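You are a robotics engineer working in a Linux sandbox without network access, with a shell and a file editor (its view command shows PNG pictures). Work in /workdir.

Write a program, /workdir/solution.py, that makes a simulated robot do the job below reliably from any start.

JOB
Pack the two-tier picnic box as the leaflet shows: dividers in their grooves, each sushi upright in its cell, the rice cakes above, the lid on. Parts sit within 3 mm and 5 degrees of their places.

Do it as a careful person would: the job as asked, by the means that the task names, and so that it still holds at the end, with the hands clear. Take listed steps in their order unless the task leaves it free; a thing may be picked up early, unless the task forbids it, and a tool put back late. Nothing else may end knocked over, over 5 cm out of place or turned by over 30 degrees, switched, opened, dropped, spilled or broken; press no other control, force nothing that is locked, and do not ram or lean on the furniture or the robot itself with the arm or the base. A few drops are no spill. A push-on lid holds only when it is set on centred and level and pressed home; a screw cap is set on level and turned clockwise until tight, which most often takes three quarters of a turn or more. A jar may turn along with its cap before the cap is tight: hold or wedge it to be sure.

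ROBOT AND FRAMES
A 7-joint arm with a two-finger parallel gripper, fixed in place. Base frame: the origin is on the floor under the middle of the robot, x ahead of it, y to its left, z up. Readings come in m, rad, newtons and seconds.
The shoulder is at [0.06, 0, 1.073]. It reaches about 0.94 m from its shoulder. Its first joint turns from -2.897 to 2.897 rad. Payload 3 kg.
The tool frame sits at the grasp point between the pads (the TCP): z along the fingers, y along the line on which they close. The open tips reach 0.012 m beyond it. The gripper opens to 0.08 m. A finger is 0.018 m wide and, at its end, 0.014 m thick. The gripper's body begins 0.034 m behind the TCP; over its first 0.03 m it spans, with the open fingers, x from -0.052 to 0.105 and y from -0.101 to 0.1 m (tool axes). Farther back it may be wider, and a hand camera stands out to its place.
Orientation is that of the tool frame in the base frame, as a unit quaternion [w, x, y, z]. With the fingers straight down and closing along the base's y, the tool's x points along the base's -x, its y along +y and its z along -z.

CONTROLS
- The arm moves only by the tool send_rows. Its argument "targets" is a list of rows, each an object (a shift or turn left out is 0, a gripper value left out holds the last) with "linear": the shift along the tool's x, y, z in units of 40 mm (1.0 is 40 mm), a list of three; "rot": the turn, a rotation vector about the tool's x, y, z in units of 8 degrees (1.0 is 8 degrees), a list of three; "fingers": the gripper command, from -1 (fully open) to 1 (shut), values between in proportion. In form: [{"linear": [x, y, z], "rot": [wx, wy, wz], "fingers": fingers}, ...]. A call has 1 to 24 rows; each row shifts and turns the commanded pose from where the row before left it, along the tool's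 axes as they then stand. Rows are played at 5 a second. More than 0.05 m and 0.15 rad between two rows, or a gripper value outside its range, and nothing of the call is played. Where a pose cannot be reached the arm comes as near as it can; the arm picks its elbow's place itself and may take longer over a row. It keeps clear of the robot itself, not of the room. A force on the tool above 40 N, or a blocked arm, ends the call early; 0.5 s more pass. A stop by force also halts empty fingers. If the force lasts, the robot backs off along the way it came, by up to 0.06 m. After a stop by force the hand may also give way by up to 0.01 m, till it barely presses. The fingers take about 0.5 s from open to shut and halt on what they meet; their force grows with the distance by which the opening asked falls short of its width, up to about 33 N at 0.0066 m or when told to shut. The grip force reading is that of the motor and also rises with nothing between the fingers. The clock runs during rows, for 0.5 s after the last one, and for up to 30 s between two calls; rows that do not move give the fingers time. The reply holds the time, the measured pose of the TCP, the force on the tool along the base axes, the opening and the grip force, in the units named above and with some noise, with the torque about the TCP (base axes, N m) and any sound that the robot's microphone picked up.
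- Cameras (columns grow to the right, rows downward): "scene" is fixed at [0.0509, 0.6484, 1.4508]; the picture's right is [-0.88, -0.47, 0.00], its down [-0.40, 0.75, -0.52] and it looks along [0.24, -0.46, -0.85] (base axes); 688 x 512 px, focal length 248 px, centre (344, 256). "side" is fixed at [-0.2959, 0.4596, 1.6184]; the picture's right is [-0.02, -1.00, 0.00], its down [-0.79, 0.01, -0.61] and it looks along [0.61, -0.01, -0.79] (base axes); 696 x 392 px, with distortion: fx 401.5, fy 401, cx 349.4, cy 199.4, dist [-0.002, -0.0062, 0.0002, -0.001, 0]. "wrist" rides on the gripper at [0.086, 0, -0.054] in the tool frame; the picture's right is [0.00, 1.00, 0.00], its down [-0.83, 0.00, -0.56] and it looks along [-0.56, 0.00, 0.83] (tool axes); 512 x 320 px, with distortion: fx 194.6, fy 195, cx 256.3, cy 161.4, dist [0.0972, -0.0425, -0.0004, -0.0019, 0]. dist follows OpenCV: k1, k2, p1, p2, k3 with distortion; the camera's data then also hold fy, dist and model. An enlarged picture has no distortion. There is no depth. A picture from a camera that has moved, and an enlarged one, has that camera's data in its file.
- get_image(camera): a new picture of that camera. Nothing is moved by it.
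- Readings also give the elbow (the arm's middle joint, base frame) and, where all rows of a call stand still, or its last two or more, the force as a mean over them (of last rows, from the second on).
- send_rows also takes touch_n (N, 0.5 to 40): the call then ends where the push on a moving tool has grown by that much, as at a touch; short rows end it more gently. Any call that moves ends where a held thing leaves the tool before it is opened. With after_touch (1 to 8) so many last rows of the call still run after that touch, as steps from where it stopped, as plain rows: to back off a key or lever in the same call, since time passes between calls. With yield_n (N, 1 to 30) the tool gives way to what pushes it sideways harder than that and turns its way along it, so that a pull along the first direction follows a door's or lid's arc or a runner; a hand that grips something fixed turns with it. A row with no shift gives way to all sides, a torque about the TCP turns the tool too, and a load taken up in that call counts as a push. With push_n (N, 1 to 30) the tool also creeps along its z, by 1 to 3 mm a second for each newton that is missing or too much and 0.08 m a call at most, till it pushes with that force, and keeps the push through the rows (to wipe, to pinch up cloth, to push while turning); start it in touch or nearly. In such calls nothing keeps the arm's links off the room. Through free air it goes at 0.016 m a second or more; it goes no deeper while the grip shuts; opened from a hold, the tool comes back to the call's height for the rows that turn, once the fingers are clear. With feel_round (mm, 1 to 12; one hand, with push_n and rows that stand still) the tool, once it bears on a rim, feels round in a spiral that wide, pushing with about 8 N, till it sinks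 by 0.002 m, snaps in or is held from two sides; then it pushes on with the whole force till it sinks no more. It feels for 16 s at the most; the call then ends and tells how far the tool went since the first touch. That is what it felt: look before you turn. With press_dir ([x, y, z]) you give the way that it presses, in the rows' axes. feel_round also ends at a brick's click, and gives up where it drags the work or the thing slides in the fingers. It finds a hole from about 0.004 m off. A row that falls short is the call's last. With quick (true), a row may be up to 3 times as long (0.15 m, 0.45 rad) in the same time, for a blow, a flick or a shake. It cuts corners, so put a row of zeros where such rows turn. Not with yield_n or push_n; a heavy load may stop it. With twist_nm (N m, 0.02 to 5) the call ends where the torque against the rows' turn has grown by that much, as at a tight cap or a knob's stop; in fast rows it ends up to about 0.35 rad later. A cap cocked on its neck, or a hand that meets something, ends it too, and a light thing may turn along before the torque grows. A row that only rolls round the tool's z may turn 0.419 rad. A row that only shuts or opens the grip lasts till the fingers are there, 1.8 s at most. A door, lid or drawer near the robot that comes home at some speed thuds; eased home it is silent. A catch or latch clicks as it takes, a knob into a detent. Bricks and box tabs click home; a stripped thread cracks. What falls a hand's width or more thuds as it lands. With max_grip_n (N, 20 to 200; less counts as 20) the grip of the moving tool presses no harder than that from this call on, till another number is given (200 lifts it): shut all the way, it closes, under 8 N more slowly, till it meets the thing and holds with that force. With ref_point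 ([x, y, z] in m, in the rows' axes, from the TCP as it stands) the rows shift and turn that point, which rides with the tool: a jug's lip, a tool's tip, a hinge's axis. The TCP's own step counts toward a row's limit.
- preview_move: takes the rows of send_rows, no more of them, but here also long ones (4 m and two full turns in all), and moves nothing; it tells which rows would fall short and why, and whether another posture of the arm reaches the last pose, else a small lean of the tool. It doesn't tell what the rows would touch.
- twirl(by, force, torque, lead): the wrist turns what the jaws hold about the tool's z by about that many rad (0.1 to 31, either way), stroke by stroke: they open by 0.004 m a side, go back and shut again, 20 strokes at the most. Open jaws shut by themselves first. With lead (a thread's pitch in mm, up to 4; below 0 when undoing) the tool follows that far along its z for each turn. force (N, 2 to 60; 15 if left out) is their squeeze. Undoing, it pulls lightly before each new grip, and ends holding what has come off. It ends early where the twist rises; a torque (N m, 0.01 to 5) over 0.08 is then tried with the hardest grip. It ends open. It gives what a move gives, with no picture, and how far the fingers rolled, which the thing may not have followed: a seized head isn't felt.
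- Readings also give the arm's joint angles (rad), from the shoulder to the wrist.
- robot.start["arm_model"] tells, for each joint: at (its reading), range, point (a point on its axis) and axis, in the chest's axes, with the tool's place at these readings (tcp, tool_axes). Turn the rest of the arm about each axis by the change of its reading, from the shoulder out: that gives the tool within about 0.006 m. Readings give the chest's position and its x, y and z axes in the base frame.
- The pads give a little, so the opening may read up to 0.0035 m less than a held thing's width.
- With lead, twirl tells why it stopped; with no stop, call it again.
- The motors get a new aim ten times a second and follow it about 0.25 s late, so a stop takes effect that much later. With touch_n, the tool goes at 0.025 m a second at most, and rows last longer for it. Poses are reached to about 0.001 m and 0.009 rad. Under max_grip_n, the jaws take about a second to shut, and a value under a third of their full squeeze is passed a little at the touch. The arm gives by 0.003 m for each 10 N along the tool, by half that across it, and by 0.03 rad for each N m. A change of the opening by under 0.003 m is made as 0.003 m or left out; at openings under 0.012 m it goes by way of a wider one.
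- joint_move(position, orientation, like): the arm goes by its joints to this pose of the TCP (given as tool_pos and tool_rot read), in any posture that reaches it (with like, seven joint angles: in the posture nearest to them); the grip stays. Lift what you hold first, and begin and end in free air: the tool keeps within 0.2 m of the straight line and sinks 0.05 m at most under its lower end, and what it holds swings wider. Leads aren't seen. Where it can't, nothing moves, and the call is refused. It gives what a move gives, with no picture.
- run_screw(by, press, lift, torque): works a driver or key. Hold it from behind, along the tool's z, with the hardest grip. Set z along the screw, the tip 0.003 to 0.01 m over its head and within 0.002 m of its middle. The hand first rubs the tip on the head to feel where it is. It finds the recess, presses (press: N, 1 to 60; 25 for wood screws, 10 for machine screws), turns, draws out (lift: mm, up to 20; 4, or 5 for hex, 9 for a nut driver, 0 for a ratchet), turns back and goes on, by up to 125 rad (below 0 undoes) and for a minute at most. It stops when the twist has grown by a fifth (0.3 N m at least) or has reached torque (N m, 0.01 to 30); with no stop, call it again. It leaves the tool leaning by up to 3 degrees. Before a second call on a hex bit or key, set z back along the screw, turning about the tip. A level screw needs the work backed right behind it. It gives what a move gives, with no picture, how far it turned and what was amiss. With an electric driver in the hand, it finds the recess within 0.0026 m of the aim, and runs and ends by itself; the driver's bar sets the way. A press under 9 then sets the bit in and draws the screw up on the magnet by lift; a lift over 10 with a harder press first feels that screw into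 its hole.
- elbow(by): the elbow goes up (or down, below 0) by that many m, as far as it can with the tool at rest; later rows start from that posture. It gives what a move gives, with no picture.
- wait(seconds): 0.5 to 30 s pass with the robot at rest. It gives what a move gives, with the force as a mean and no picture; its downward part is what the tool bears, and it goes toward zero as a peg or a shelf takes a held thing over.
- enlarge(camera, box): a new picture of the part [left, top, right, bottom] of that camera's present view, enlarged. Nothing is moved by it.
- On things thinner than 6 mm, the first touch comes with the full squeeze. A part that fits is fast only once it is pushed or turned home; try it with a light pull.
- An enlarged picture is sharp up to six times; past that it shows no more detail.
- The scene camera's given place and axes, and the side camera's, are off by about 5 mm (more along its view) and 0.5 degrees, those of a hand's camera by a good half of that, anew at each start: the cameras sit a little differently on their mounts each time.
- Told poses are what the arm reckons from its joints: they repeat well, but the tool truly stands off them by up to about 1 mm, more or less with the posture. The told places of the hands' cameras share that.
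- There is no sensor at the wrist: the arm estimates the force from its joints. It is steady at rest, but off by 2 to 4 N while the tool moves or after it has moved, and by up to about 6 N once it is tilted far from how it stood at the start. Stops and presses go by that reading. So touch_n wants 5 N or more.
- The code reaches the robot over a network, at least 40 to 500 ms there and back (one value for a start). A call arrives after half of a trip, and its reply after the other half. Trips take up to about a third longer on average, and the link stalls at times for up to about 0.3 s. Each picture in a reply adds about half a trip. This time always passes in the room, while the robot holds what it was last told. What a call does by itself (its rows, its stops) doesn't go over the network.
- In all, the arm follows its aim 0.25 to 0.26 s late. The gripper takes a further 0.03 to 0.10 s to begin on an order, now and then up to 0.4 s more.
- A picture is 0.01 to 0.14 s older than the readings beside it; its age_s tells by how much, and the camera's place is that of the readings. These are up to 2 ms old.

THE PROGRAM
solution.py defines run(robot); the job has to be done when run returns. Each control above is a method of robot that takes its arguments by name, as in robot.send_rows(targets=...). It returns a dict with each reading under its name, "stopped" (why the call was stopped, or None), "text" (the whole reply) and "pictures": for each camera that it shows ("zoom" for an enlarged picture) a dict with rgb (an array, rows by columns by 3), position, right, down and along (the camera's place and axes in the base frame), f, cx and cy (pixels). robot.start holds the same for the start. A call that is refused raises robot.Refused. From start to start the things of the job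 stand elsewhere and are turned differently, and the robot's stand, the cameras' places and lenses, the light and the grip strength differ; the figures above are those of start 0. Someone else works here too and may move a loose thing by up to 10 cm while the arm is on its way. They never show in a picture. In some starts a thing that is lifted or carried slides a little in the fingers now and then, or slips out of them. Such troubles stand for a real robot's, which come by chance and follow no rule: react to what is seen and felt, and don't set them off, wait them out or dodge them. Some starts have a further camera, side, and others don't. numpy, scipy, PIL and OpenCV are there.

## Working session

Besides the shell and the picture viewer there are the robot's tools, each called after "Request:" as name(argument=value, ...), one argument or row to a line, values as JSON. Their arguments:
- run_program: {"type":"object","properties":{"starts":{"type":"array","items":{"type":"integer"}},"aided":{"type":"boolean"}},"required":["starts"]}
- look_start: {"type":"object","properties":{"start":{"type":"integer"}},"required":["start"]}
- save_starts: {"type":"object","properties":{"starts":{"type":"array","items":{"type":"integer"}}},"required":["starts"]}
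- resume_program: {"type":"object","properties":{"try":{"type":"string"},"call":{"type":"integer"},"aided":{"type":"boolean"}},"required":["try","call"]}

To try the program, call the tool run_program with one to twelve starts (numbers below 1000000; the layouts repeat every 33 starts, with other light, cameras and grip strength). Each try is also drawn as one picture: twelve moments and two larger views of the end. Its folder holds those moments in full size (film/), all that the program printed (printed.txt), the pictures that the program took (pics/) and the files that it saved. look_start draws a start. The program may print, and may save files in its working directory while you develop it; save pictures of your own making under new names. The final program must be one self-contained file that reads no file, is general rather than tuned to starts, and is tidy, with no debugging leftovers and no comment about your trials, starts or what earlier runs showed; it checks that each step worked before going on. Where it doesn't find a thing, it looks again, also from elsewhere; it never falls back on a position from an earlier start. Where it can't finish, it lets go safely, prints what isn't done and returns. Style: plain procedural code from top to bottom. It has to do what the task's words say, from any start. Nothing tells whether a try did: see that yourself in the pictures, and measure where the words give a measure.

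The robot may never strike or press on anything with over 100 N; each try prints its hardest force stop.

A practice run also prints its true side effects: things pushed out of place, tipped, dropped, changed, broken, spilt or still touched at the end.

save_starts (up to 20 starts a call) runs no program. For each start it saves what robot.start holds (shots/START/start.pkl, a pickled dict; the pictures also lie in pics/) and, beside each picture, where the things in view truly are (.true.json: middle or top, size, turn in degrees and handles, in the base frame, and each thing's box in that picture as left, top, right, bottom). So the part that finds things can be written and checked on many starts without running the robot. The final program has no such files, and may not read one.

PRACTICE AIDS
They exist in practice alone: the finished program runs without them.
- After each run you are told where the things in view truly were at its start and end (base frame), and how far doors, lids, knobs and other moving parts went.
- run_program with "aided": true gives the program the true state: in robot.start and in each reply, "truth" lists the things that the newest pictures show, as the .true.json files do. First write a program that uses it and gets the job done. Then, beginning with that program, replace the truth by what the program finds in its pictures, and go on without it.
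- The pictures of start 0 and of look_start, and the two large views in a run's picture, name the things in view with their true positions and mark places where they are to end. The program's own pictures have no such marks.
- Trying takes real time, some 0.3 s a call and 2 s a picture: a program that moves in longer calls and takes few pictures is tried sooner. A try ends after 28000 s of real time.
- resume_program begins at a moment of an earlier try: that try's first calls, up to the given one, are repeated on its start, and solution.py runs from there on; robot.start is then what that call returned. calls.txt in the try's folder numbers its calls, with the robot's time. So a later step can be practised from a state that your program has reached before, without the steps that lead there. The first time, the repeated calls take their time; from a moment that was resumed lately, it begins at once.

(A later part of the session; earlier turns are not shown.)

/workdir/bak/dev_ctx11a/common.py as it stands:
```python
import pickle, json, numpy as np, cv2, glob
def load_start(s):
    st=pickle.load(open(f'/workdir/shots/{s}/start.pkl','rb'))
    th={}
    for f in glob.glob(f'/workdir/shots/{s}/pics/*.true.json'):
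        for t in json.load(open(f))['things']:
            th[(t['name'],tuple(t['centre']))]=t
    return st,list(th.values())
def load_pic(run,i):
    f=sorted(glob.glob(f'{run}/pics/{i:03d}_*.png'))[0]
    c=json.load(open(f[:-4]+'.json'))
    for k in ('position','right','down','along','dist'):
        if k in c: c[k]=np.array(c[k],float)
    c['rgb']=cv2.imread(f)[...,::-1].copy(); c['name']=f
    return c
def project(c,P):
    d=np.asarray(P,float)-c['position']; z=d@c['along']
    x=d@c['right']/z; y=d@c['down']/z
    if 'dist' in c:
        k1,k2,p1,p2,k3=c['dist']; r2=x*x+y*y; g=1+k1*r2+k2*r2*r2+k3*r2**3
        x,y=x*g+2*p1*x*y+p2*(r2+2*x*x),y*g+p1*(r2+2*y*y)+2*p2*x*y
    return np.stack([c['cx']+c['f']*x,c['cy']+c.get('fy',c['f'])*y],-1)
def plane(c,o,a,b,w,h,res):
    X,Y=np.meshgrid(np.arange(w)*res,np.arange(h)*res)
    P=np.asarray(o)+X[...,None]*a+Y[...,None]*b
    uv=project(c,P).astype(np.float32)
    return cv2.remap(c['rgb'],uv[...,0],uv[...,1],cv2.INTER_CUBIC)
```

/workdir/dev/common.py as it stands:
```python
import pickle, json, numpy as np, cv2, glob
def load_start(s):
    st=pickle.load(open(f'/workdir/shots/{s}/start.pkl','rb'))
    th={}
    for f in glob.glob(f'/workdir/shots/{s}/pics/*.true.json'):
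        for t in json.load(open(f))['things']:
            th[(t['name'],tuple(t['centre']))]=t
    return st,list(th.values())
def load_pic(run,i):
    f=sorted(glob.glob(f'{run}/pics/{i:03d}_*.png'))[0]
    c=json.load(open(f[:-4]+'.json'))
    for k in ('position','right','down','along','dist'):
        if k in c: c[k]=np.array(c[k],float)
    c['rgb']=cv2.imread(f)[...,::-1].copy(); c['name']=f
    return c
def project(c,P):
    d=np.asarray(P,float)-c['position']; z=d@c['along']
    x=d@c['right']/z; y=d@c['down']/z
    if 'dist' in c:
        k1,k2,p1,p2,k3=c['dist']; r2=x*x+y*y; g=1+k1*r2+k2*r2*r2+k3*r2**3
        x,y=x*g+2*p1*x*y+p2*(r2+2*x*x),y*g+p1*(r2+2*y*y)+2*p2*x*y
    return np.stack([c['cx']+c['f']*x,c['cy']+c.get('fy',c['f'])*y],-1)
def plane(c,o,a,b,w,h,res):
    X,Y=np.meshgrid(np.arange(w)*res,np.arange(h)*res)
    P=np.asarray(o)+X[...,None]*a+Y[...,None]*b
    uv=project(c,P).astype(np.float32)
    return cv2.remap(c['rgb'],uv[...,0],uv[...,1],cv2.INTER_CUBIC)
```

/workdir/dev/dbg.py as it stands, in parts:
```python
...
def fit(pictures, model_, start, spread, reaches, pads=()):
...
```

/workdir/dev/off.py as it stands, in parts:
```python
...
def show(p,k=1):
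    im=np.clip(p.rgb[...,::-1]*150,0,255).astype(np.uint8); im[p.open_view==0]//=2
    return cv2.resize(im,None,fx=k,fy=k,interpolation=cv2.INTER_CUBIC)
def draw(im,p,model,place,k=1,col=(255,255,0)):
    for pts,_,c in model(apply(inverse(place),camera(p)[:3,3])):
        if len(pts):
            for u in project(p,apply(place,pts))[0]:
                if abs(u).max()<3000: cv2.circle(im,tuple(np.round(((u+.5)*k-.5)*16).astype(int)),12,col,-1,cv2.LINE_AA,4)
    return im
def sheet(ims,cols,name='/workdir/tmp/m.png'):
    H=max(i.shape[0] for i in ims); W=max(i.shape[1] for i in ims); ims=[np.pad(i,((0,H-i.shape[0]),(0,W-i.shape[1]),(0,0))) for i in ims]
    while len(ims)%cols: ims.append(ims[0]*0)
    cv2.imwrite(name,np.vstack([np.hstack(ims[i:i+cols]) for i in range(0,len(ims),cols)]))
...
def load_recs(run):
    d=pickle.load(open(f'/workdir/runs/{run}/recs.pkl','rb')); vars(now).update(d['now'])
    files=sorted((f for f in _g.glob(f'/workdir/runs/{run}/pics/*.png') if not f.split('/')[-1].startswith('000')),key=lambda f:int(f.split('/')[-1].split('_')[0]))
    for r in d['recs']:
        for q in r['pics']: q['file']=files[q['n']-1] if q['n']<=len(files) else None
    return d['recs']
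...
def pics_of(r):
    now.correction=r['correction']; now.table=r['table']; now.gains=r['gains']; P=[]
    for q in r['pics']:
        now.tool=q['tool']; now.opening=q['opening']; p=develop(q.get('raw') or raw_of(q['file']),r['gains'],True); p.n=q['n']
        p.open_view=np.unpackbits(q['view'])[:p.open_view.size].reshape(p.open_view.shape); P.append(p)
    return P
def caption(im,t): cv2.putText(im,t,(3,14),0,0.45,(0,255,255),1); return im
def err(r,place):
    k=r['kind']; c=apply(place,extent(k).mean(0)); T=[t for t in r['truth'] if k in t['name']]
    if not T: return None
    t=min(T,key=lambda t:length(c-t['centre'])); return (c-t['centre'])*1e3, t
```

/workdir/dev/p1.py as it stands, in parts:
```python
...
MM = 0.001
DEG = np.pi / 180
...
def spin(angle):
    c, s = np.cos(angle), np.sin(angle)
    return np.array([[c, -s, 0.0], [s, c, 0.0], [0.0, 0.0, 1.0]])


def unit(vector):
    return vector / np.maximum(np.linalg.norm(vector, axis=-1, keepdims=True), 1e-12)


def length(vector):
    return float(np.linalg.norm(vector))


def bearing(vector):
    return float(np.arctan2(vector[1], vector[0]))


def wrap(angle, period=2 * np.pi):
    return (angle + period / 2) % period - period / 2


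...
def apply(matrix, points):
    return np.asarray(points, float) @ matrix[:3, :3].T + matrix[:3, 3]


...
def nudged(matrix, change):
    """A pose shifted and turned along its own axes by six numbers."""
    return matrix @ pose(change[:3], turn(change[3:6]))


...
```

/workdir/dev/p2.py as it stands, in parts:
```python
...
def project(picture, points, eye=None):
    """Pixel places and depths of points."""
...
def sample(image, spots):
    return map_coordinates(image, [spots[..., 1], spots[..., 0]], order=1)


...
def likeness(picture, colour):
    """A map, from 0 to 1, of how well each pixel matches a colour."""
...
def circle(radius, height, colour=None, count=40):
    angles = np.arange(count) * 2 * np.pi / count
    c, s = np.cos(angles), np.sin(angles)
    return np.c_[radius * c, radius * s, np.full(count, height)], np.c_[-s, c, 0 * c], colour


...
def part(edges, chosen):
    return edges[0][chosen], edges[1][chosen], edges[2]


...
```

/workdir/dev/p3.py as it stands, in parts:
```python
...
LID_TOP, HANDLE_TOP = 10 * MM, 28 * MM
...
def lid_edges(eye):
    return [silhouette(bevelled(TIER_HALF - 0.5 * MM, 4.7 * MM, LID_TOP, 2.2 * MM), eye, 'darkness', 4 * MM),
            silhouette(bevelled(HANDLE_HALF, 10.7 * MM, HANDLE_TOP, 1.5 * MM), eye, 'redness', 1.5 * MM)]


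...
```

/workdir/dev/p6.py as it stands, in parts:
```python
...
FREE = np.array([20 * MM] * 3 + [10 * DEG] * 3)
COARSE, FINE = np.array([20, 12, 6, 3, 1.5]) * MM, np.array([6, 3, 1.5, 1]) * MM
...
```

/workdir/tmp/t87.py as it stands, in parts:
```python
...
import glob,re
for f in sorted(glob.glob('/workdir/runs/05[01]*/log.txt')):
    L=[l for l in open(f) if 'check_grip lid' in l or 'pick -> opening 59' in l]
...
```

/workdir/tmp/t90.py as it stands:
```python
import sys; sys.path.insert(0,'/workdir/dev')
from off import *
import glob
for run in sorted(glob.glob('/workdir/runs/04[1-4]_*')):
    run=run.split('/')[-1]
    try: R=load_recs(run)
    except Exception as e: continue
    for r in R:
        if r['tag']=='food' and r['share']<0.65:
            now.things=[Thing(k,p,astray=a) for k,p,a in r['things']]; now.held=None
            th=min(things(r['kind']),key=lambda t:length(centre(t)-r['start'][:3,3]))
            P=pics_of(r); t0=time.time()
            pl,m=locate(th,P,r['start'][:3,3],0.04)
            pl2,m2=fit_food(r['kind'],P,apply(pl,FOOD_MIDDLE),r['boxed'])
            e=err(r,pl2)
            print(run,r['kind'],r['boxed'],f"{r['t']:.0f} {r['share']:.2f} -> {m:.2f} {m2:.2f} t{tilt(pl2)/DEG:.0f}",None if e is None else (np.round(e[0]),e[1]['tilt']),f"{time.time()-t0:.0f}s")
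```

```bash
cd /workdir; grep -H "fit check_grip lid" runs/05[01]_*/log.txt | sed 's/runs\///; s/\/log.txt//' | cut -c1-190; tail -5 tmp/t90.py
```

```text
050_start105:[1069.9 c707 p207]    fit check_grip lid share 0.71 d[-0.1 -0.2  0.4] r[ 0.6  0.7 -0.8] ERR[ 0.2 -0.4 -0.1] tilt0 dyaw-1.0
050_start105:[1075.2 c709 p208]    fit check_grip lid share 0.71 d[ 0.7 -0.4 -0.6] r[-0.2 -0.5  0.6] ERR[ 0.4 -0.5 -0.5] tilt1 dyaw-0.1
050_start118:[1051.6 c720 p210]    fit check_grip lid share 0.83 d[-0.1 -0.5 -0.2] r[-0.  -0.2 -0. ] ERR[-0.6 -0.4  0.5] tilt0 dyaw0.4
050_start118:[1057.0 c722 p211]    fit check_grip lid share 0.82 d[-0.1 -0.1  0. ] r[ 0. -0.  0.] ERR[-0.3 -0.1  0.4] tilt0 dyaw-0.1
050_start133:[ 995.3 c672 p202]    fit check_grip lid share 0.82 d[ 0.8 -0.3 -0.3] r[-0.   0.2 -0.1] ERR[-0.3  0.6  0.1] tilt0 dyaw-0.1
050_start133:[ 999.5 c674 p203]    fit check_grip lid share 0.77 d[ 0.  0. -0.] r[ 0. -0. -0.] ERR[ 0.1  0.6 -0.3] tilt0 dyaw-0.5
050_start134:[1071.8 c712 p203]    fit check_grip lid share 0.81 d[0.6 0.2 0.9] r[0.  0.2 0. ] ERR[-0.7  0.6  0.2] tilt0 dyaw0.5
050_start134:[1076.2 c714 p204]    fit check_grip lid share 0.76 d[-0.  0.  0.] r[ 0. -0. -0.] ERR[-0.8  1.   0. ] tilt0 dyaw0.8
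050_start135:[1288.2 c718 p223]    fit check_grip lid share 0.85 d[ 0.3 -0.2  0.6] r[-0.2  0.3  0.1] ERR[-0.4 -0.1  0.3] tilt0 dyaw-0.3
050_start135:[1294.0 c720 p224]    fit check_grip lid share 0.77 d[-0.  -0.2 -0. ] r[ 0.1  0.  -0. ] ERR[ 0.2 -0.3  0.2] tilt0 dyaw-0.2
050_start136:[1189.3 c650 p198]    fit check_grip lid share 0.67 d[ 0.5  0.3 -0.3] r[-0.1  0.3  0. ] ERR[-0.1  0.  -0.7] tilt0 dyaw-0.4
050_start136:[1194.8 c652 p199]    fit check_grip lid share 0.78 d[ 0.1  0.1 -0. ] r[-0.1 -0.  -0.1] ERR[-0.4 -0.3  0.1] tilt0 dyaw-0.1
050_start137:[1134.8 c674 p201]    fit check_grip lid share 0.74 d[-1.6 -0.1  1.7] r[ 1.4  1.7 -1.8] ERR[ 1.  -0.7  1.6] tilt0 dyaw-1.3
050_start137:[1140.3 c676 p202]    fit check_grip lid share 0.82 d[ 2.2 -0.1 -1.8] r[-1.2 -1.5  1.8] ERR[-0.1 -0.1 -0.5] tilt2 dyaw-0.2
050_start139:[1043.1 c656 p191]    fit check_grip lid share 0.83 d[0.9 0.1 0.2] r[-0.   0.1 -0.1] ERR[-0.3  0.5  0.4] tilt0 dyaw0.2
050_start139:[1047.9 c658 p192]    fit check_grip lid share 0.76 d[-0.1 -0.   0. ] r[ 0.  0. -0.] ERR[ 0.3  0.4 -0.1] tilt0 dyaw0.3
050_start140:[ 946.3 c665 p194]    fit check_grip lid share 0.86 d[ 0.3 -0.3 -0.4] r[ 0.2  0.3 -0.1] ERR[ 0.8  0.3 -0.4] tilt0 dyaw-0.3
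050_start140:[ 951.4 c667 p195]    fit check_grip lid share 0.80 d[-0.  0.  0.] r[-0.  0.  0.] ERR[-0.3 -0.7  0.1] tilt0 dyaw-0.3
050_start141:[1011.6 c663 p194]    fit check_grip lid share 0.83 d[ 1.  -0.1 -0.6] r[-0.   0.2  0.1] ERR[-0.4  0.6 -0.1] tilt0 dyaw0.1
050_start141:[1016.2 c665 p195]    fit check_grip lid share 0.75 d[ 0.   0.1 -0. ] r[-0. -0.  0.] ERR[-0.4  0.5 -0.5] tilt0 dyaw-0.1
050_start142:[ 956.8 c646 p193]    fit check_grip lid share 0.70 d[ 1.9  0.1 -0.8] r[-0.2  0.1 -0.2] ERR[-1.3  1.5 -0.6] tilt0 dyaw-0.1
050_start142:[ 961.2 c648 p194]    fit check_grip lid share 0.75 d[-1.5  0.  -0.1] r[-0.   0.2  0.1] ERR[-0.3 -0.1 -0.3] tilt0 dyaw0.4
050_start99:[ 973.5 c638 p188]    fit check_grip lid share 0.94 d[ 0.8 -0.4  0.5] r[ 0.1  0.4 -0.1] ERR[-0.2 -0.2 -0.8] tilt0 dyaw-0.3
050_start99:[ 978.1 c640 p189]    fit check_grip lid share 0.82 d[ 0.1  0.  -0. ] r[-0.  -0.1  0. ] ERR[-0.4  0.1 -0.3] tilt0 dyaw0.1
051_start143:[ 916.4 c659 p195]    fit check_grip lid share 0.80 d[-0.2 -0.5 -0.8] r[ 0.5 -0.4  0.8] ERR[ 2.8 -1.  -1.7] tilt0 dyaw0.6
051_start143:[ 920.7 c661 p196]    fit check_grip lid share 0.84 d[ 0.2 -0.4 -0.2] r[ 0.  -0.   0.1] ERR[ 2.2 -1.3 -1.5] tilt1 dyaw1.0
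051_start144:[ 931.1 c652 p192]    fit check_grip lid share 0.86 d[ 0.3 -0.7 -0.1] r[ 0.3  0.2 -0.2] ERR[ 0.2 -0.7 -0.1] tilt0 dyaw-0.4
051_start144:[ 935.9 c654 p193]    fit check_grip lid share 0.82 d[ 0.1  0.  -0.1] r[-0.   0.1 -0. ] ERR[ 0.3 -0.7 -0.8] tilt0 dyaw0.1
051_start145:[1070.8 c641 p192]    fit check_grip lid share 0.89 d[-0.2 -0.5 -0.2] r[ 0.1  0.2 -0.1] ERR[ 0.1 -0.1 -0.4] tilt0 dyaw0.1
051_start145:[1075.7 c643 p193]    fit check_grip lid share 0.83 d[0.  0.1 0. ] r[-0.  0.  0.] ERR[-0.3 -0.2 -0.5] tilt0 dyaw0.1
051_start146:[ 976.9 c676 p201]    fit check_grip lid share 0.84 d[-0.1 -2.  -0.9] r[-0.6  0.  -0. ] ERR[ 0.8  0.9 -0.5] tilt0 dyaw0.4
051_start146:[ 982.1 c678 p202]    fit check_grip lid share 0.72 d[-1.  -0.9 -0.1] r[-0.2 -0.4  2. ] ERR[ 3.1 -0.3 -0.4] tilt1 dyaw1.3
051_start146:[ 989.0 c683 p203]    fit check_grip lid share 0.56 d[-0.5  0.5  0.4] r[-1.7 -0.5  2.7] ERR[ 3.  -1.1 -0.1] tilt1 dyaw5.0
051_start146:[ 990.2 c685 p204]    fit check_grip lid share 0.53 d[-0.4  0.9 -0.1] r[-0.2  0.   1.1] ERR[ 1.8 -2.   0. ] tilt2 dyaw5.7
051_start146:[ 998.6 c692 p205]    fit check_grip lid share 0.87 d[ 0.9 -1.1 -0.1] r[-0.2  0.1 -5.3] ERR[ 1.9 -1.1 -0.3] tilt1 dyaw-0.1
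051_start146:[1003.6 c694 p206]    fit check_grip lid share 0.73 d[ 0.1 -0.6 -0. ] r[0.9 0.1 0.9] ERR[ 2.4 -0.4 -0.3] tilt1 dyaw1.3
051_start146:[1049.7 c721 p212]    fit check_grip lid share 0.83 d[ 0.6  3.1 -1.1] r[-0.   0.1  0.3] ERR[ 3.2  2.  -0.7] tilt0 dyaw0.6
051_start146:[1054.9 c723 p213]    fit check_grip lid share 0.79 d[ 0.6 -0.  -0. ] r[0.1 0.1 0.4] ERR[ 2.4  1.  -1. ] tilt0 dyaw1.0
051_start147:[ 931.2 c672 p198]    fit check_grip lid share 0.79 d[ 0.4 -0.1  0.2] r[ 0.1 -0.1 -0.1] ERR[-0.6  0.8 -0.6] tilt0 dyaw0.1
051_start147:[ 935.7 c674 p199]    fit check_grip lid share 0.82 d[-1. -0.  0.] r[-0.   0.1  0. ] ERR[-1.1  1.2 -0.6] tilt0 dyaw-0.1
051_start148:[1065.2 c734 p224]    fit check_grip lid share 0.74 d[-0.3  0.3  0.1] r[-0.1 -0.4 -0.2] ERR[-1.5 -0.3 -0.9] tilt0 dyaw-0.1
051_start148:[1069.9 c736 p225]    fit check_grip lid share 0.76 d[-0.2 -0.2 -0.2] r[0.3 0.2 0.3] ERR[-1.1  0.4 -0.5] tilt0 dyaw-0.1
051_start149:[1062.1 c660 p201]    fit check_grip lid share 0.83 d[ 0.3 -0.4  0.3] r[ 0.2  0.2 -0.3] ERR[0.4 0.6 0.1] tilt0 dyaw-0.3
051_start149:[1066.6 c662 p202]    fit check_grip lid share 0.77 d[ 0.5  0.1 -0. ] r[-0.1 -0.  -0. ] ERR[0.7 0.5 0.3] tilt0 dyaw-0.7
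051_start150:[ 994.0 c700 p199]    fit check_grip lid share 0.75 d[ 0.3  0.3 -0.2] r[-0.   0.4  0.2] ERR[-0.3  0.6 -0.3] tilt0 dyaw0.1
051_start150:[ 998.2 c702 p200]    fit check_grip lid share 0.74 d[ 0.1  0.1 -0.1] r[-0.1 -0.1 -0.1] ERR[-0.6  0.1 -0.8] tilt0 dyaw0.4
051_start151:[1115.1 c654 p194]    fit check_grip lid share 0.89 d[ 1.  -0.1 -0.8] r[-0.   0.3 -0.2] ERR[-0.3  0.8 -0.5] tilt0 dyaw0.2
051_start151:[1120.7 c656 p195]    fit check_grip lid share 0.80 d[0.3 0.1 0. ] r[-0.1 -0.  -0.2] ERR[-1.   1.2 -1. ] tilt0 dyaw-0.2
051_start165:[1104.7 c650 p188]    fit check_grip lid share 0.94 d[0.7 0.2 0.3] r[-0.1  0.3 -0.2] ERR[-0.8 -0.1 -0.2] tilt0 dyaw-0.4
051_start165:[1109.8 c652 p189]    fit check_grip lid share 0.84 d[ 0.2 -0.  -0. ] r[ 0.1 -0.  -0.1] ERR[-0.4  0.6 -0.4] tilt0 dyaw-0.4
051_start168:[1089.0 c660 p197]    fit check_grip lid share 0.79 d[ 0.8 -0.1  0.7] r[0.1 0.3 0. ] ERR[-0.8 -0.2 -0.5] tilt0 dyaw-0.4
051_start168:[1094.7 c662 p198]    fit check_grip lid share 0.73 d[-0.1 -0.4 -0. ] r[ 0.2  0.1 -0.1] ERR[ 0.1 -1.  -0.3] tilt1 dyaw-0.3
            P=pics_of(r); t0=time.time()
            pl,m=locate(th,P,r['start'][:3,3],0.04)
            pl2,m2=fit_food(r['kind'],P,apply(pl,FOOD_MIDDLE),r['boxed'])
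            e=err(r,pl2)
            print(run,r['kind'],r['boxed'],f"{r['t']:.0f} {r['share']:.2f} -> {m:.2f} {m2:.2f} t{tilt(pl2)/DEG:.0f}",None if e is None else (np.round(e[0]),e[1]['tilt']),f"{time.time()-t0:.0f}s")
```

```bash
cd /workdir; cat > tmp/t91.py <<'E'
import sys; sys.path.insert(0,'/workdir/dev')
from off import *
ims=[]
for run,idx in (('051_start146',(0,1,2)),('051_start143',(0,)),('050_start137',(0,)),('050_start142',(0,))):
    R=[r for r in load_recs(run) if r['tag']=='check_grip' and r['kind']=='lid']
    for i in idx:
        r=R[i]; p=pics_of(r)[0]
        im=draw(show(p,1.4),p,lid_edges,r['place'],1.4)
        ims.append(caption(im,f'{run} {i}'))
sheet(ims,2)
E
python3 tmp/t91.py; grep -n -A42 "'lid', 'upper'" runs/051_start146/log.txt | cut -c1-200
```

```text
787:[ 948.4 c659 p195]  pack ==================== ('lid', 'upper', 0, 0, 47, 0)
788-[ 955.3 c663 p197]    fit examine upper share 0.60 d[ 0. -1.  0.] r[ 0.  0. -0.] ERR[-0.3 -0.4 -1.8] tilt1 dyaw0.5
789-[ 965.0 c667 p199]    fit examine lid share 0.75 d[ 0.1  0.2 -0. ] r[ 0. -0. -0.] ERR[ 0.4 -0.   0.4] tilt0 dyaw0.3
790-[ 965.0 c667 p199]   plan -> 2.6 lean 18 at [-0.  -1.5 23.8] worldlean 18 (0.0s)
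791-[ 969.5 c669 p200]    fit pick lid share 0.99 d[ 0.2  0.3 -0. ] r[-0. -0.  0.] ERR[0.7 0.1 0.4] tilt0 dyaw0.3
792-[ 969.5 c669 p200]    fit pick lid share 0.69 d[-0.1  0.1 -0. ] r[-0.  0. -0.] ERR[0.4 0.1 0.4] tilt0 dyaw0.3
793-[ 976.9 c676 p201]    fit check_grip lid share 0.84 d[-0.1 -2.  -0.9] r[-0.6  0.  -0. ] ERR[ 0.8  0.9 -0.5] tilt0 dyaw0.4
794-[ 976.9 c676 p201]   pick -> opening 59.8 squeeze 33.7 (0.2s)
795-[ 982.1 c678 p202]    fit check_grip lid share 0.72 d[-1.  -0.9 -0.1] r[-0.2 -0.4  2. ] ERR[ 3.1 -0.3 -0.4] tilt1 dyaw1.3
796-[ 987.7 c681 p202]    STOP send_rows 12 {'touch_n': 10} stopped in row 10: the force on the tool changed by as much as was asked; the commanded pose now lies on the r F [-1.3 -1.6  0.6]
797-[ 989.0 c683 p203]    fit check_grip lid share 0.56 d[-0.5  0.5  0.4] r[-1.7 -0.5  2.7] ERR[ 3.  -1.1 -0.1] tilt1 dyaw5.0
798-[ 990.2 c685 p204]    fit check_grip lid share 0.53 d[-0.4  0.9 -0.1] r[-0.2  0.   1.1] ERR[ 1.8 -2.   0. ] tilt2 dyaw5.7
799-[ 997.2 c690 p204]    STOP send_rows 13 {'touch_n': 10} stopped in row 10: the force on the tool changed by as much as was asked; the commanded pose now lies on the r F [-1.6  0.4  2.6]
800-[ 998.6 c692 p205]    fit check_grip lid share 0.87 d[ 0.9 -1.1 -0.1] r[-0.2  0.1 -5.3] ERR[ 1.9 -1.1 -0.3] tilt1 dyaw-0.1
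801-[ 998.6 c692 p205]    set_down TROUBLE the lid piece does not go into its place
802-[ 998.6 c692 p205]   pack TROUBLE the lid piece does not go into its place
803-[ 998.6 c692 p205]  advance TROUBLE the lid piece does not go into its place
804-[ 998.6 c692 p205]  put_away 
805-[1003.6 c694 p206]    fit check_grip lid share 0.73 d[ 0.1 -0.6 -0. ] r[0.9 0.1 0.9] ERR[ 2.4 -0.4 -0.3] tilt1 dyaw1.3
806-[1013.2 c699 p206]    STOP send_rows 12 {'touch_n': 10} stopped in row 12: the force on the tool changed by as much as was asked; the commanded pose now lies on the r F [-2.9 -0.4 -0.6]
807-[1013.2 c699 p206]    let_go lid rel lower [-356.5  -49.8   -2.2] y-168.1 t0.2 F[-2.9 -0.4 -0.6] open 59.8 sq 32.9
808:[1017.2 c702 p206]  pack ==================== ('lid', 'upper', 0, 0, 47, 0)
809-[1027.8 c707 p208]    fit examine upper share 0.96 d[ 0.4 -0.1 -0. ] r[-0.  -0.  -0.7] ERR[-0.2 -0.8  0.2] tilt0 dyaw-0.2
810-[1036.8 c711 p210]    fit examine lid share 0.78 d[-1.8 -1.9 -0. ] r[-0. -0. -1.] ERR[-0.2  0.2  0.4] tilt0 dyaw0.3
811-[1036.8 c711 p210]   plan -> 2.6 lean 18 at [-0.  -1.5 23.8] worldlean 18 (0.0s)
812-[1041.2 c713 p211]    fit pick lid share 0.93 d[-0.4  0.3 -0. ] r[-0.  0. -0.] ERR[-0.3  0.7  0.4] tilt0 dyaw0.3
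813-[1041.2 c713 p211]    fit pick lid share 0.71 d[-0.   0.1 -0. ] r[-0.  0. -0.] ERR[-0.1  0.2  0.4] tilt0 dyaw0.3
814-[1049.7 c721 p212]    fit check_grip lid share 0.83 d[ 0.6  3.1 -1.1] r[-0.   0.1  0.3] ERR[ 3.2  2.  -0.7] tilt0 dyaw0.6
815-[1049.7 c721 p212]   pick -> opening 59.8 squeeze 33.0 (0.2s)
816-[1054.9 c723 p213]    fit check_grip lid share 0.79 d[ 0.6 -0.  -0. ] r[0.1 0.1 0.4] ERR[ 2.4  1.  -1. ] tilt0 dyaw1.0
817-[1061.9 c728 p213]    STOP send_rows 12 {'touch_n': 10} stopped in row 10: the force on the tool changed by as much as was asked; the commanded pose now lies on the r F [-0.4 -2.5 -0.2]
818-[1061.9 c728 p213]    let_go lid rel upper [-0.4  0.4 47.9] y0.2 t0.3 F[-0.4 -2.5 -0.2] open 59.8 sq 33.1
819-[1074.4 c735 p215]    fit inspect lid share 0.77 d[-1.2 -3.1  1. ] r[-0.9 -0.1 -0.5] ERR[-0.3 -0.1 -0.9] tilt1 dyaw0.3
820-[1074.4 c735 p215]   inspect -> [-1.2 -3.1  1. ] y-0.5 t0.9 share 0.77 (0.2s)
821-[1074.4 c735 p215]   drag [ 3.3  0.4 -0. ] 3.0
822-[1091.0 c743 p217]    fit inspect lid share 0.85 d[-0.2  1.2 -0.2] r[ 0.2 -0.1  0. ] ERR[-0.2 -0.1 -0.1] tilt0 dyaw-0.2
823-[1091.0 c743 p217]   inspect -> [-0.2  1.2 -0.2] y0.0 t0.2 share 0.85 (0.2s)
824-[1093.3 c744 p217] END real 1416 cpu 40
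```

View /workdir/tmp/m.png

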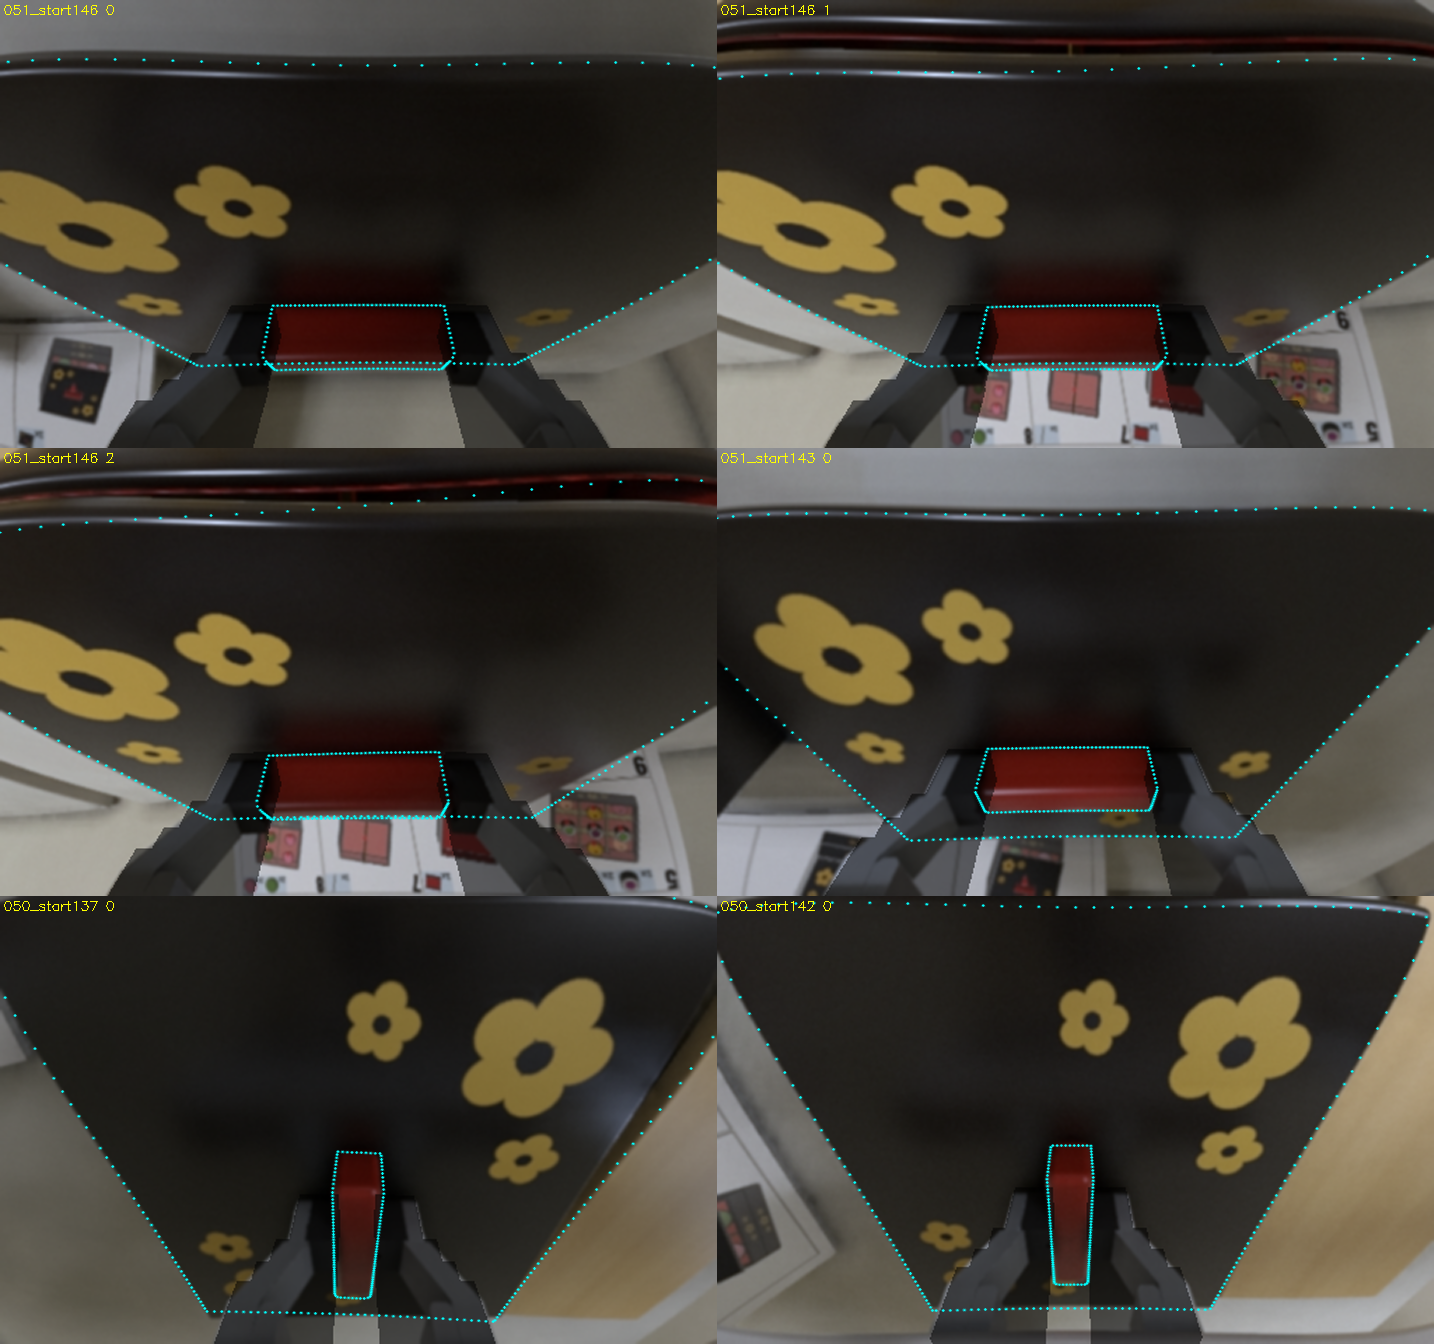

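```bash
cd /workdir; cat > tmp/t92.py <<'E'
import sys; sys.path.insert(0,'/workdir/dev')
from off import *
import glob
ims=[]; acc=[]; 
step=0.2*MM
grid=np.mgrid[-0.1:0.1:step,-0.09:0.09:step].transpose(2,1,0)
for run in sorted(glob.glob('/workdir/runs/05[01]_*')):
    run=run.split('/')[-1]
    R=[r for r in load_recs(run) if r['tag']=='examine' and r['kind']=='lid']
    for r in R[:1]:
        P=pics_of(r)
        place=fit(P,lid_edges,r['place'],[2*MM,2*MM,2*MM,0,0,DEG],FINE[1:])[0]
        tot=0;cnt=0
        for p in P:
            sp=project(p,apply(place,np.dstack([grid,np.full(grid.shape[:2],LID_TOP)])))[0]
            v=sample(p.open_view,sp)>0
            g=sample(likeness(p,'yellowness'),sp); tot=tot+g*v; cnt=cnt+v
        g=tot/np.maximum(cnt,1); acc.append(g/np.percentile(g[100:-100,100:-100],99))
        ims.append(caption(cv2.resize(cv2.cvtColor(np.clip(acc[-1]*220,0,255).astype(np.uint8),cv2.COLOR_GRAY2BGR),None,fx=.25,fy=.25,interpolation=cv2.INTER_AREA),run))
pickle.dump((grid,acc),open('/workdir/tmp/lidprint.pkl','wb'))
sheet(ims,6)
E
python3 tmp/t92.py
```

```text
(no output)
```

View /workdir/tmp/m.png

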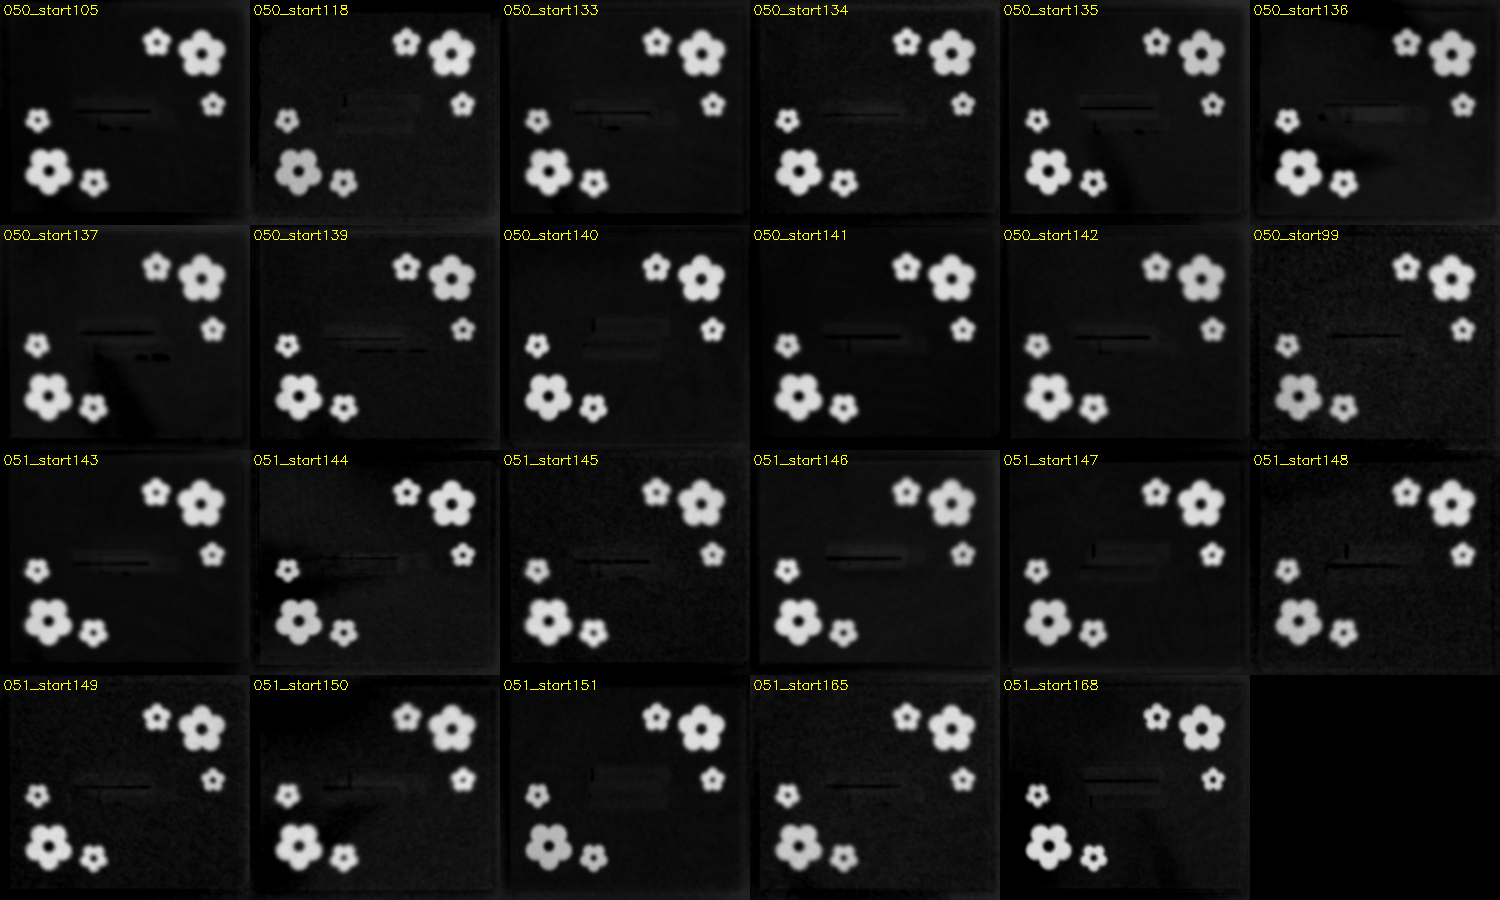

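```bash
cd /workdir; cat > tmp/t93.py <<'E'
import pickle, numpy as np
from scipy.optimize import least_squares
from scipy.special import erf
grid,acc=pickle.load(open('/workdir/tmp/lidprint.pkl','rb')); g=np.median(acc,0); G=grid*1e3
def mod(p,X):
    x,y,d,r,h,a,amp,off,s=p
    ang=np.radians(a+72*np.arange(5)); C=np.c_[x+d*np.cos(ang),y+d*np.sin(ang)]
    sd=(r-np.linalg.norm(X[:,None]-C,axis=2)).max(1); rr=np.linalg.norm(X-[x,y],axis=1)
    sd=np.minimum(np.maximum(sd,d-rr),rr-h)
    return off+amp*(.5+.5*erf(sd/s))
for side in (1,-1):
  for x,y,R in ((-61,47,19),(-25,56,11),(-70,6,10)):
    x*=side;y*=side
    m=np.linalg.norm(G-[x,y],axis=2)<R+3; X=G[m][::3]; v=g[m][::3]
    f=least_squares(lambda p:mod(p,X)-v,[x,y,.6*R,.42*R,.25*R,90*side,1,.05,1.2]); print(np.round(f.x,2),round(np.std(f.fun),3))
E
python3 tmp/t93.py
```

```text
[-6.099e+01  4.687e+01  1.058e+01  8.250e+00  4.340e+00  8.980e+01
  9.400e-01  5.000e-02  2.220e+00] 0.027
[-2.509e+01  5.617e+01  5.580e+00  5.370e+00  2.120e+00  9.032e+01
  9.500e-01  5.000e-02  2.420e+00] 0.024
[-7.002e+01  6.240e+00  4.530e+00  4.860e+00  1.540e+00  9.010e+01
  9.200e-01  5.000e-02  2.370e+00] 0.02
[ 6.122e+01 -4.681e+01  1.050e+01  8.360e+00  4.190e+00 -9.014e+01
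  9.300e-01  6.000e-02  2.300e+00] 0.026
[ 2.525e+01 -5.613e+01  5.510e+00  5.480e+00  1.960e+00 -8.975e+01
  9.400e-01  5.000e-02  2.370e+00] 0.023
[ 7.018e+01 -6.200e+00  4.480e+00  4.890e+00  1.380e+00 -8.967e+01
  9.000e-01  6.000e-02  2.370e+00] 0.021
```

```bash
cd /workdir; cat > tmp/t94.py <<'E'
import sys; sys.path.insert(0,'/workdir/dev')
from off import *
import glob
FLOWERS = ((-61.1, 46.85, 18.8), (-25.15, 56.15, 10.95), (-70.1, 6.2, 9.4))
def flower_edges(D=0.58,H=0.25):
    edges = []
    for (x, y, radius), side in product(FLOWERS, (1, -1)):
        for way in circle(1.0, 0.0, count=5)[0] @ spin(side * np.pi / 2).T:
            points, tangents, _ = circle((1-D) * radius, LID_TOP / MM, count=int(1.3*radius))
            edges.append(part(((points + D * radius * way + [side * x, side * y, 0]) * MM, tangents, 'yellowness'), points @ way > 0))
    return edges
FE=flower_edges()
def new(eye): return lid_edges(eye)+FE
def only(eye): return lid_edges(eye)[1:]+FE
print(sum(len(e[0]) for e in FE))
ims=[]; rng=np.random.default_rng(0); E={'old':[],'new':[],'only':[]}; C={k:[] for k in E}
for run in sorted(glob.glob('/workdir/runs/05[01]_*')):
    run=run.split('/')[-1]
    R=[r for r in load_recs(run) if r['tag']=='check_grip' and r['kind']=='lid']
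    for i,r in enumerate(R):
        P=pics_of(r); s=f'{run} {i}'
        for name,m in (('old',lid_edges),('new',new),('only',only)):
            pl,sh=fit(P,m,r['start'],FREE/4,np.r_[10*MM,FINE]); e,t=err(r,pl)
            dy=wrap(bearing(pl[:3,0])/DEG-t['yaw'],180); E[name].append([*e,dy])
            st=nudged(pl,np.r_[unit(rng.normal(size=3))*7*MM,rng.normal(size=3)*2*DEG]); p2=fit(P,m,st,FREE/4,np.r_[10*MM,FINE])[0]
            C[name].append(length((p2-pl)[:3,3])*1e3)
            s+=f' | {sh:.2f} {np.round(e,1)} {dy:.1f} c{C[name][-1]:.1f}'
        if run[-3:] in ('146','143','137','142'): print(s)
        if (run[-3:],i) in (('146',1),('146',2),('143',0),('137',0)): ims.append(caption(draw(show(P[0],1.4),P[0],only,pl,1.4),s[:16]))
for k in E: print(k,np.sqrt(np.mean(np.square(E[k]),0)),np.abs(E[k]).max(0),np.percentile(C[k],[50,90,100]))
sheet(ims,2)
E
python3 tmp/t94.py
```

```text
253
050_start137 0 | 0.74 [ 1.  -0.7  1.6] -1.3 c1.7 | 0.85 [-0.2 -0.  -0.3] 0.6 c0.0 | 0.89 [-0.3 -0.  -0.5] 0.6 c0.0
050_start137 1 | 0.82 [-0.1 -0.1 -0.5] -0.2 c0.1 | 0.90 [-0.4 -0.4 -0.6] -0.1 c0.0 | 0.90 [-0.4 -0.3 -0.8] -0.0 c0.0
050_start142 0 | 0.70 [-1.3  1.5 -0.6] -0.1 c0.8 | 0.90 [ 0.1  0.4 -0.8] -0.1 c0.0 | 0.89 [-0.1  0.5 -1.1] -0.1 c0.0
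050_start142 1 | 0.75 [-0.3 -0.1 -0.3] 0.4 c0.1 | 0.84 [ 0.1 -0.  -0.4] 0.5 c0.0 | 0.86 [-0.   0.  -0.7] 0.4 c0.0
051_start143 0 | 0.80 [ 2.8 -1.  -1.7] 0.6 c0.2 | 0.93 [ 1.6 -0.9 -1.6] -0.3 c0.0 | 0.97 [ 1.4 -1.  -1.5] -0.2 c0.0
051_start143 1 | 0.84 [ 2.2 -1.3 -1.5] 1.0 c1.1 | 0.95 [ 1.  -1.5 -1.3] 0.0 c0.0 | 0.97 [ 0.8 -1.6 -1.2] 0.1 c0.0
051_start146 0 | 0.84 [ 0.8  0.9 -0.5] 0.4 c0.8 | 0.70 [-0.1  0.2 -0.3] 0.4 c0.0 | 0.70 [-0.3  0.2 -0.3] 0.3 c1.4
051_start146 1 | 0.72 [ 3.1 -0.3 -0.4] 1.3 c2.2 | 0.62 [ 1.2 -0.2 -0.3] -0.3 c2.5 | 0.65 [ 0.6 -0.1 -0.1] -0.7 c0.0
051_start146 2 | 0.56 [ 3.  -1.1 -0.1] 5.0 c2.8 | 0.68 [ 2.2  0.1 -0.5] 0.5 c0.7 | 0.65 [ 1.   0.1 -0.3] 0.3 c1.7
051_start146 3 | 0.53 [ 1.8 -2.   0. ] 5.7 c3.1 | 0.69 [ 1.6  0.1 -0.3] 0.0 c0.1 | 0.69 [ 0.6  0.1 -0. ] -0.0 c0.1
051_start146 4 | 0.87 [ 1.9 -1.1 -0.3] -0.1 c2.2 | 0.73 [ 1.3 -0.2 -0.4] -0.4 c0.1 | 0.71 [ 0.4 -0.2 -0.2] -0.3 c0.1
051_start146 5 | 0.73 [ 2.4 -0.4 -0.3] 1.3 c0.1 | 0.69 [ 0.3 -0.5 -0.1] 0.0 c0.1 | 0.80 [ 0.3 -0.5 -0.1] 0.0 c0.2
051_start146 6 | 0.83 [ 3.2  2.  -0.7] 0.6 c0.1 | 0.73 [ 0.9  0.2 -0.4] 0.3 c0.7 | 0.69 [ 0.9  0.3 -0.4] 0.2 c9.2
051_start146 7 | 0.79 [ 2.4  1.  -1. ] 1.0 c1.5 | 0.76 [ 0.6  0.5 -0.9] 0.4 c0.9 | 0.64 [-0.4  0.4 -0.6] 0.3 c0.1
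old [1.2048 0.7584 0.6022 1.1664] [3.1777 1.9838 1.6602 5.7295] [0.1181 1.6593 3.8188]
new [0.6481 0.4791 0.6115 0.3116] [2.1611 1.4634 1.6119 0.9039] [0.0096 0.1141 2.4755]
only [0.4898 0.4552 0.7287 0.3083] [1.4301 1.5811 1.6238 0.9056] [0.0158 0.1453 9.2015]
```

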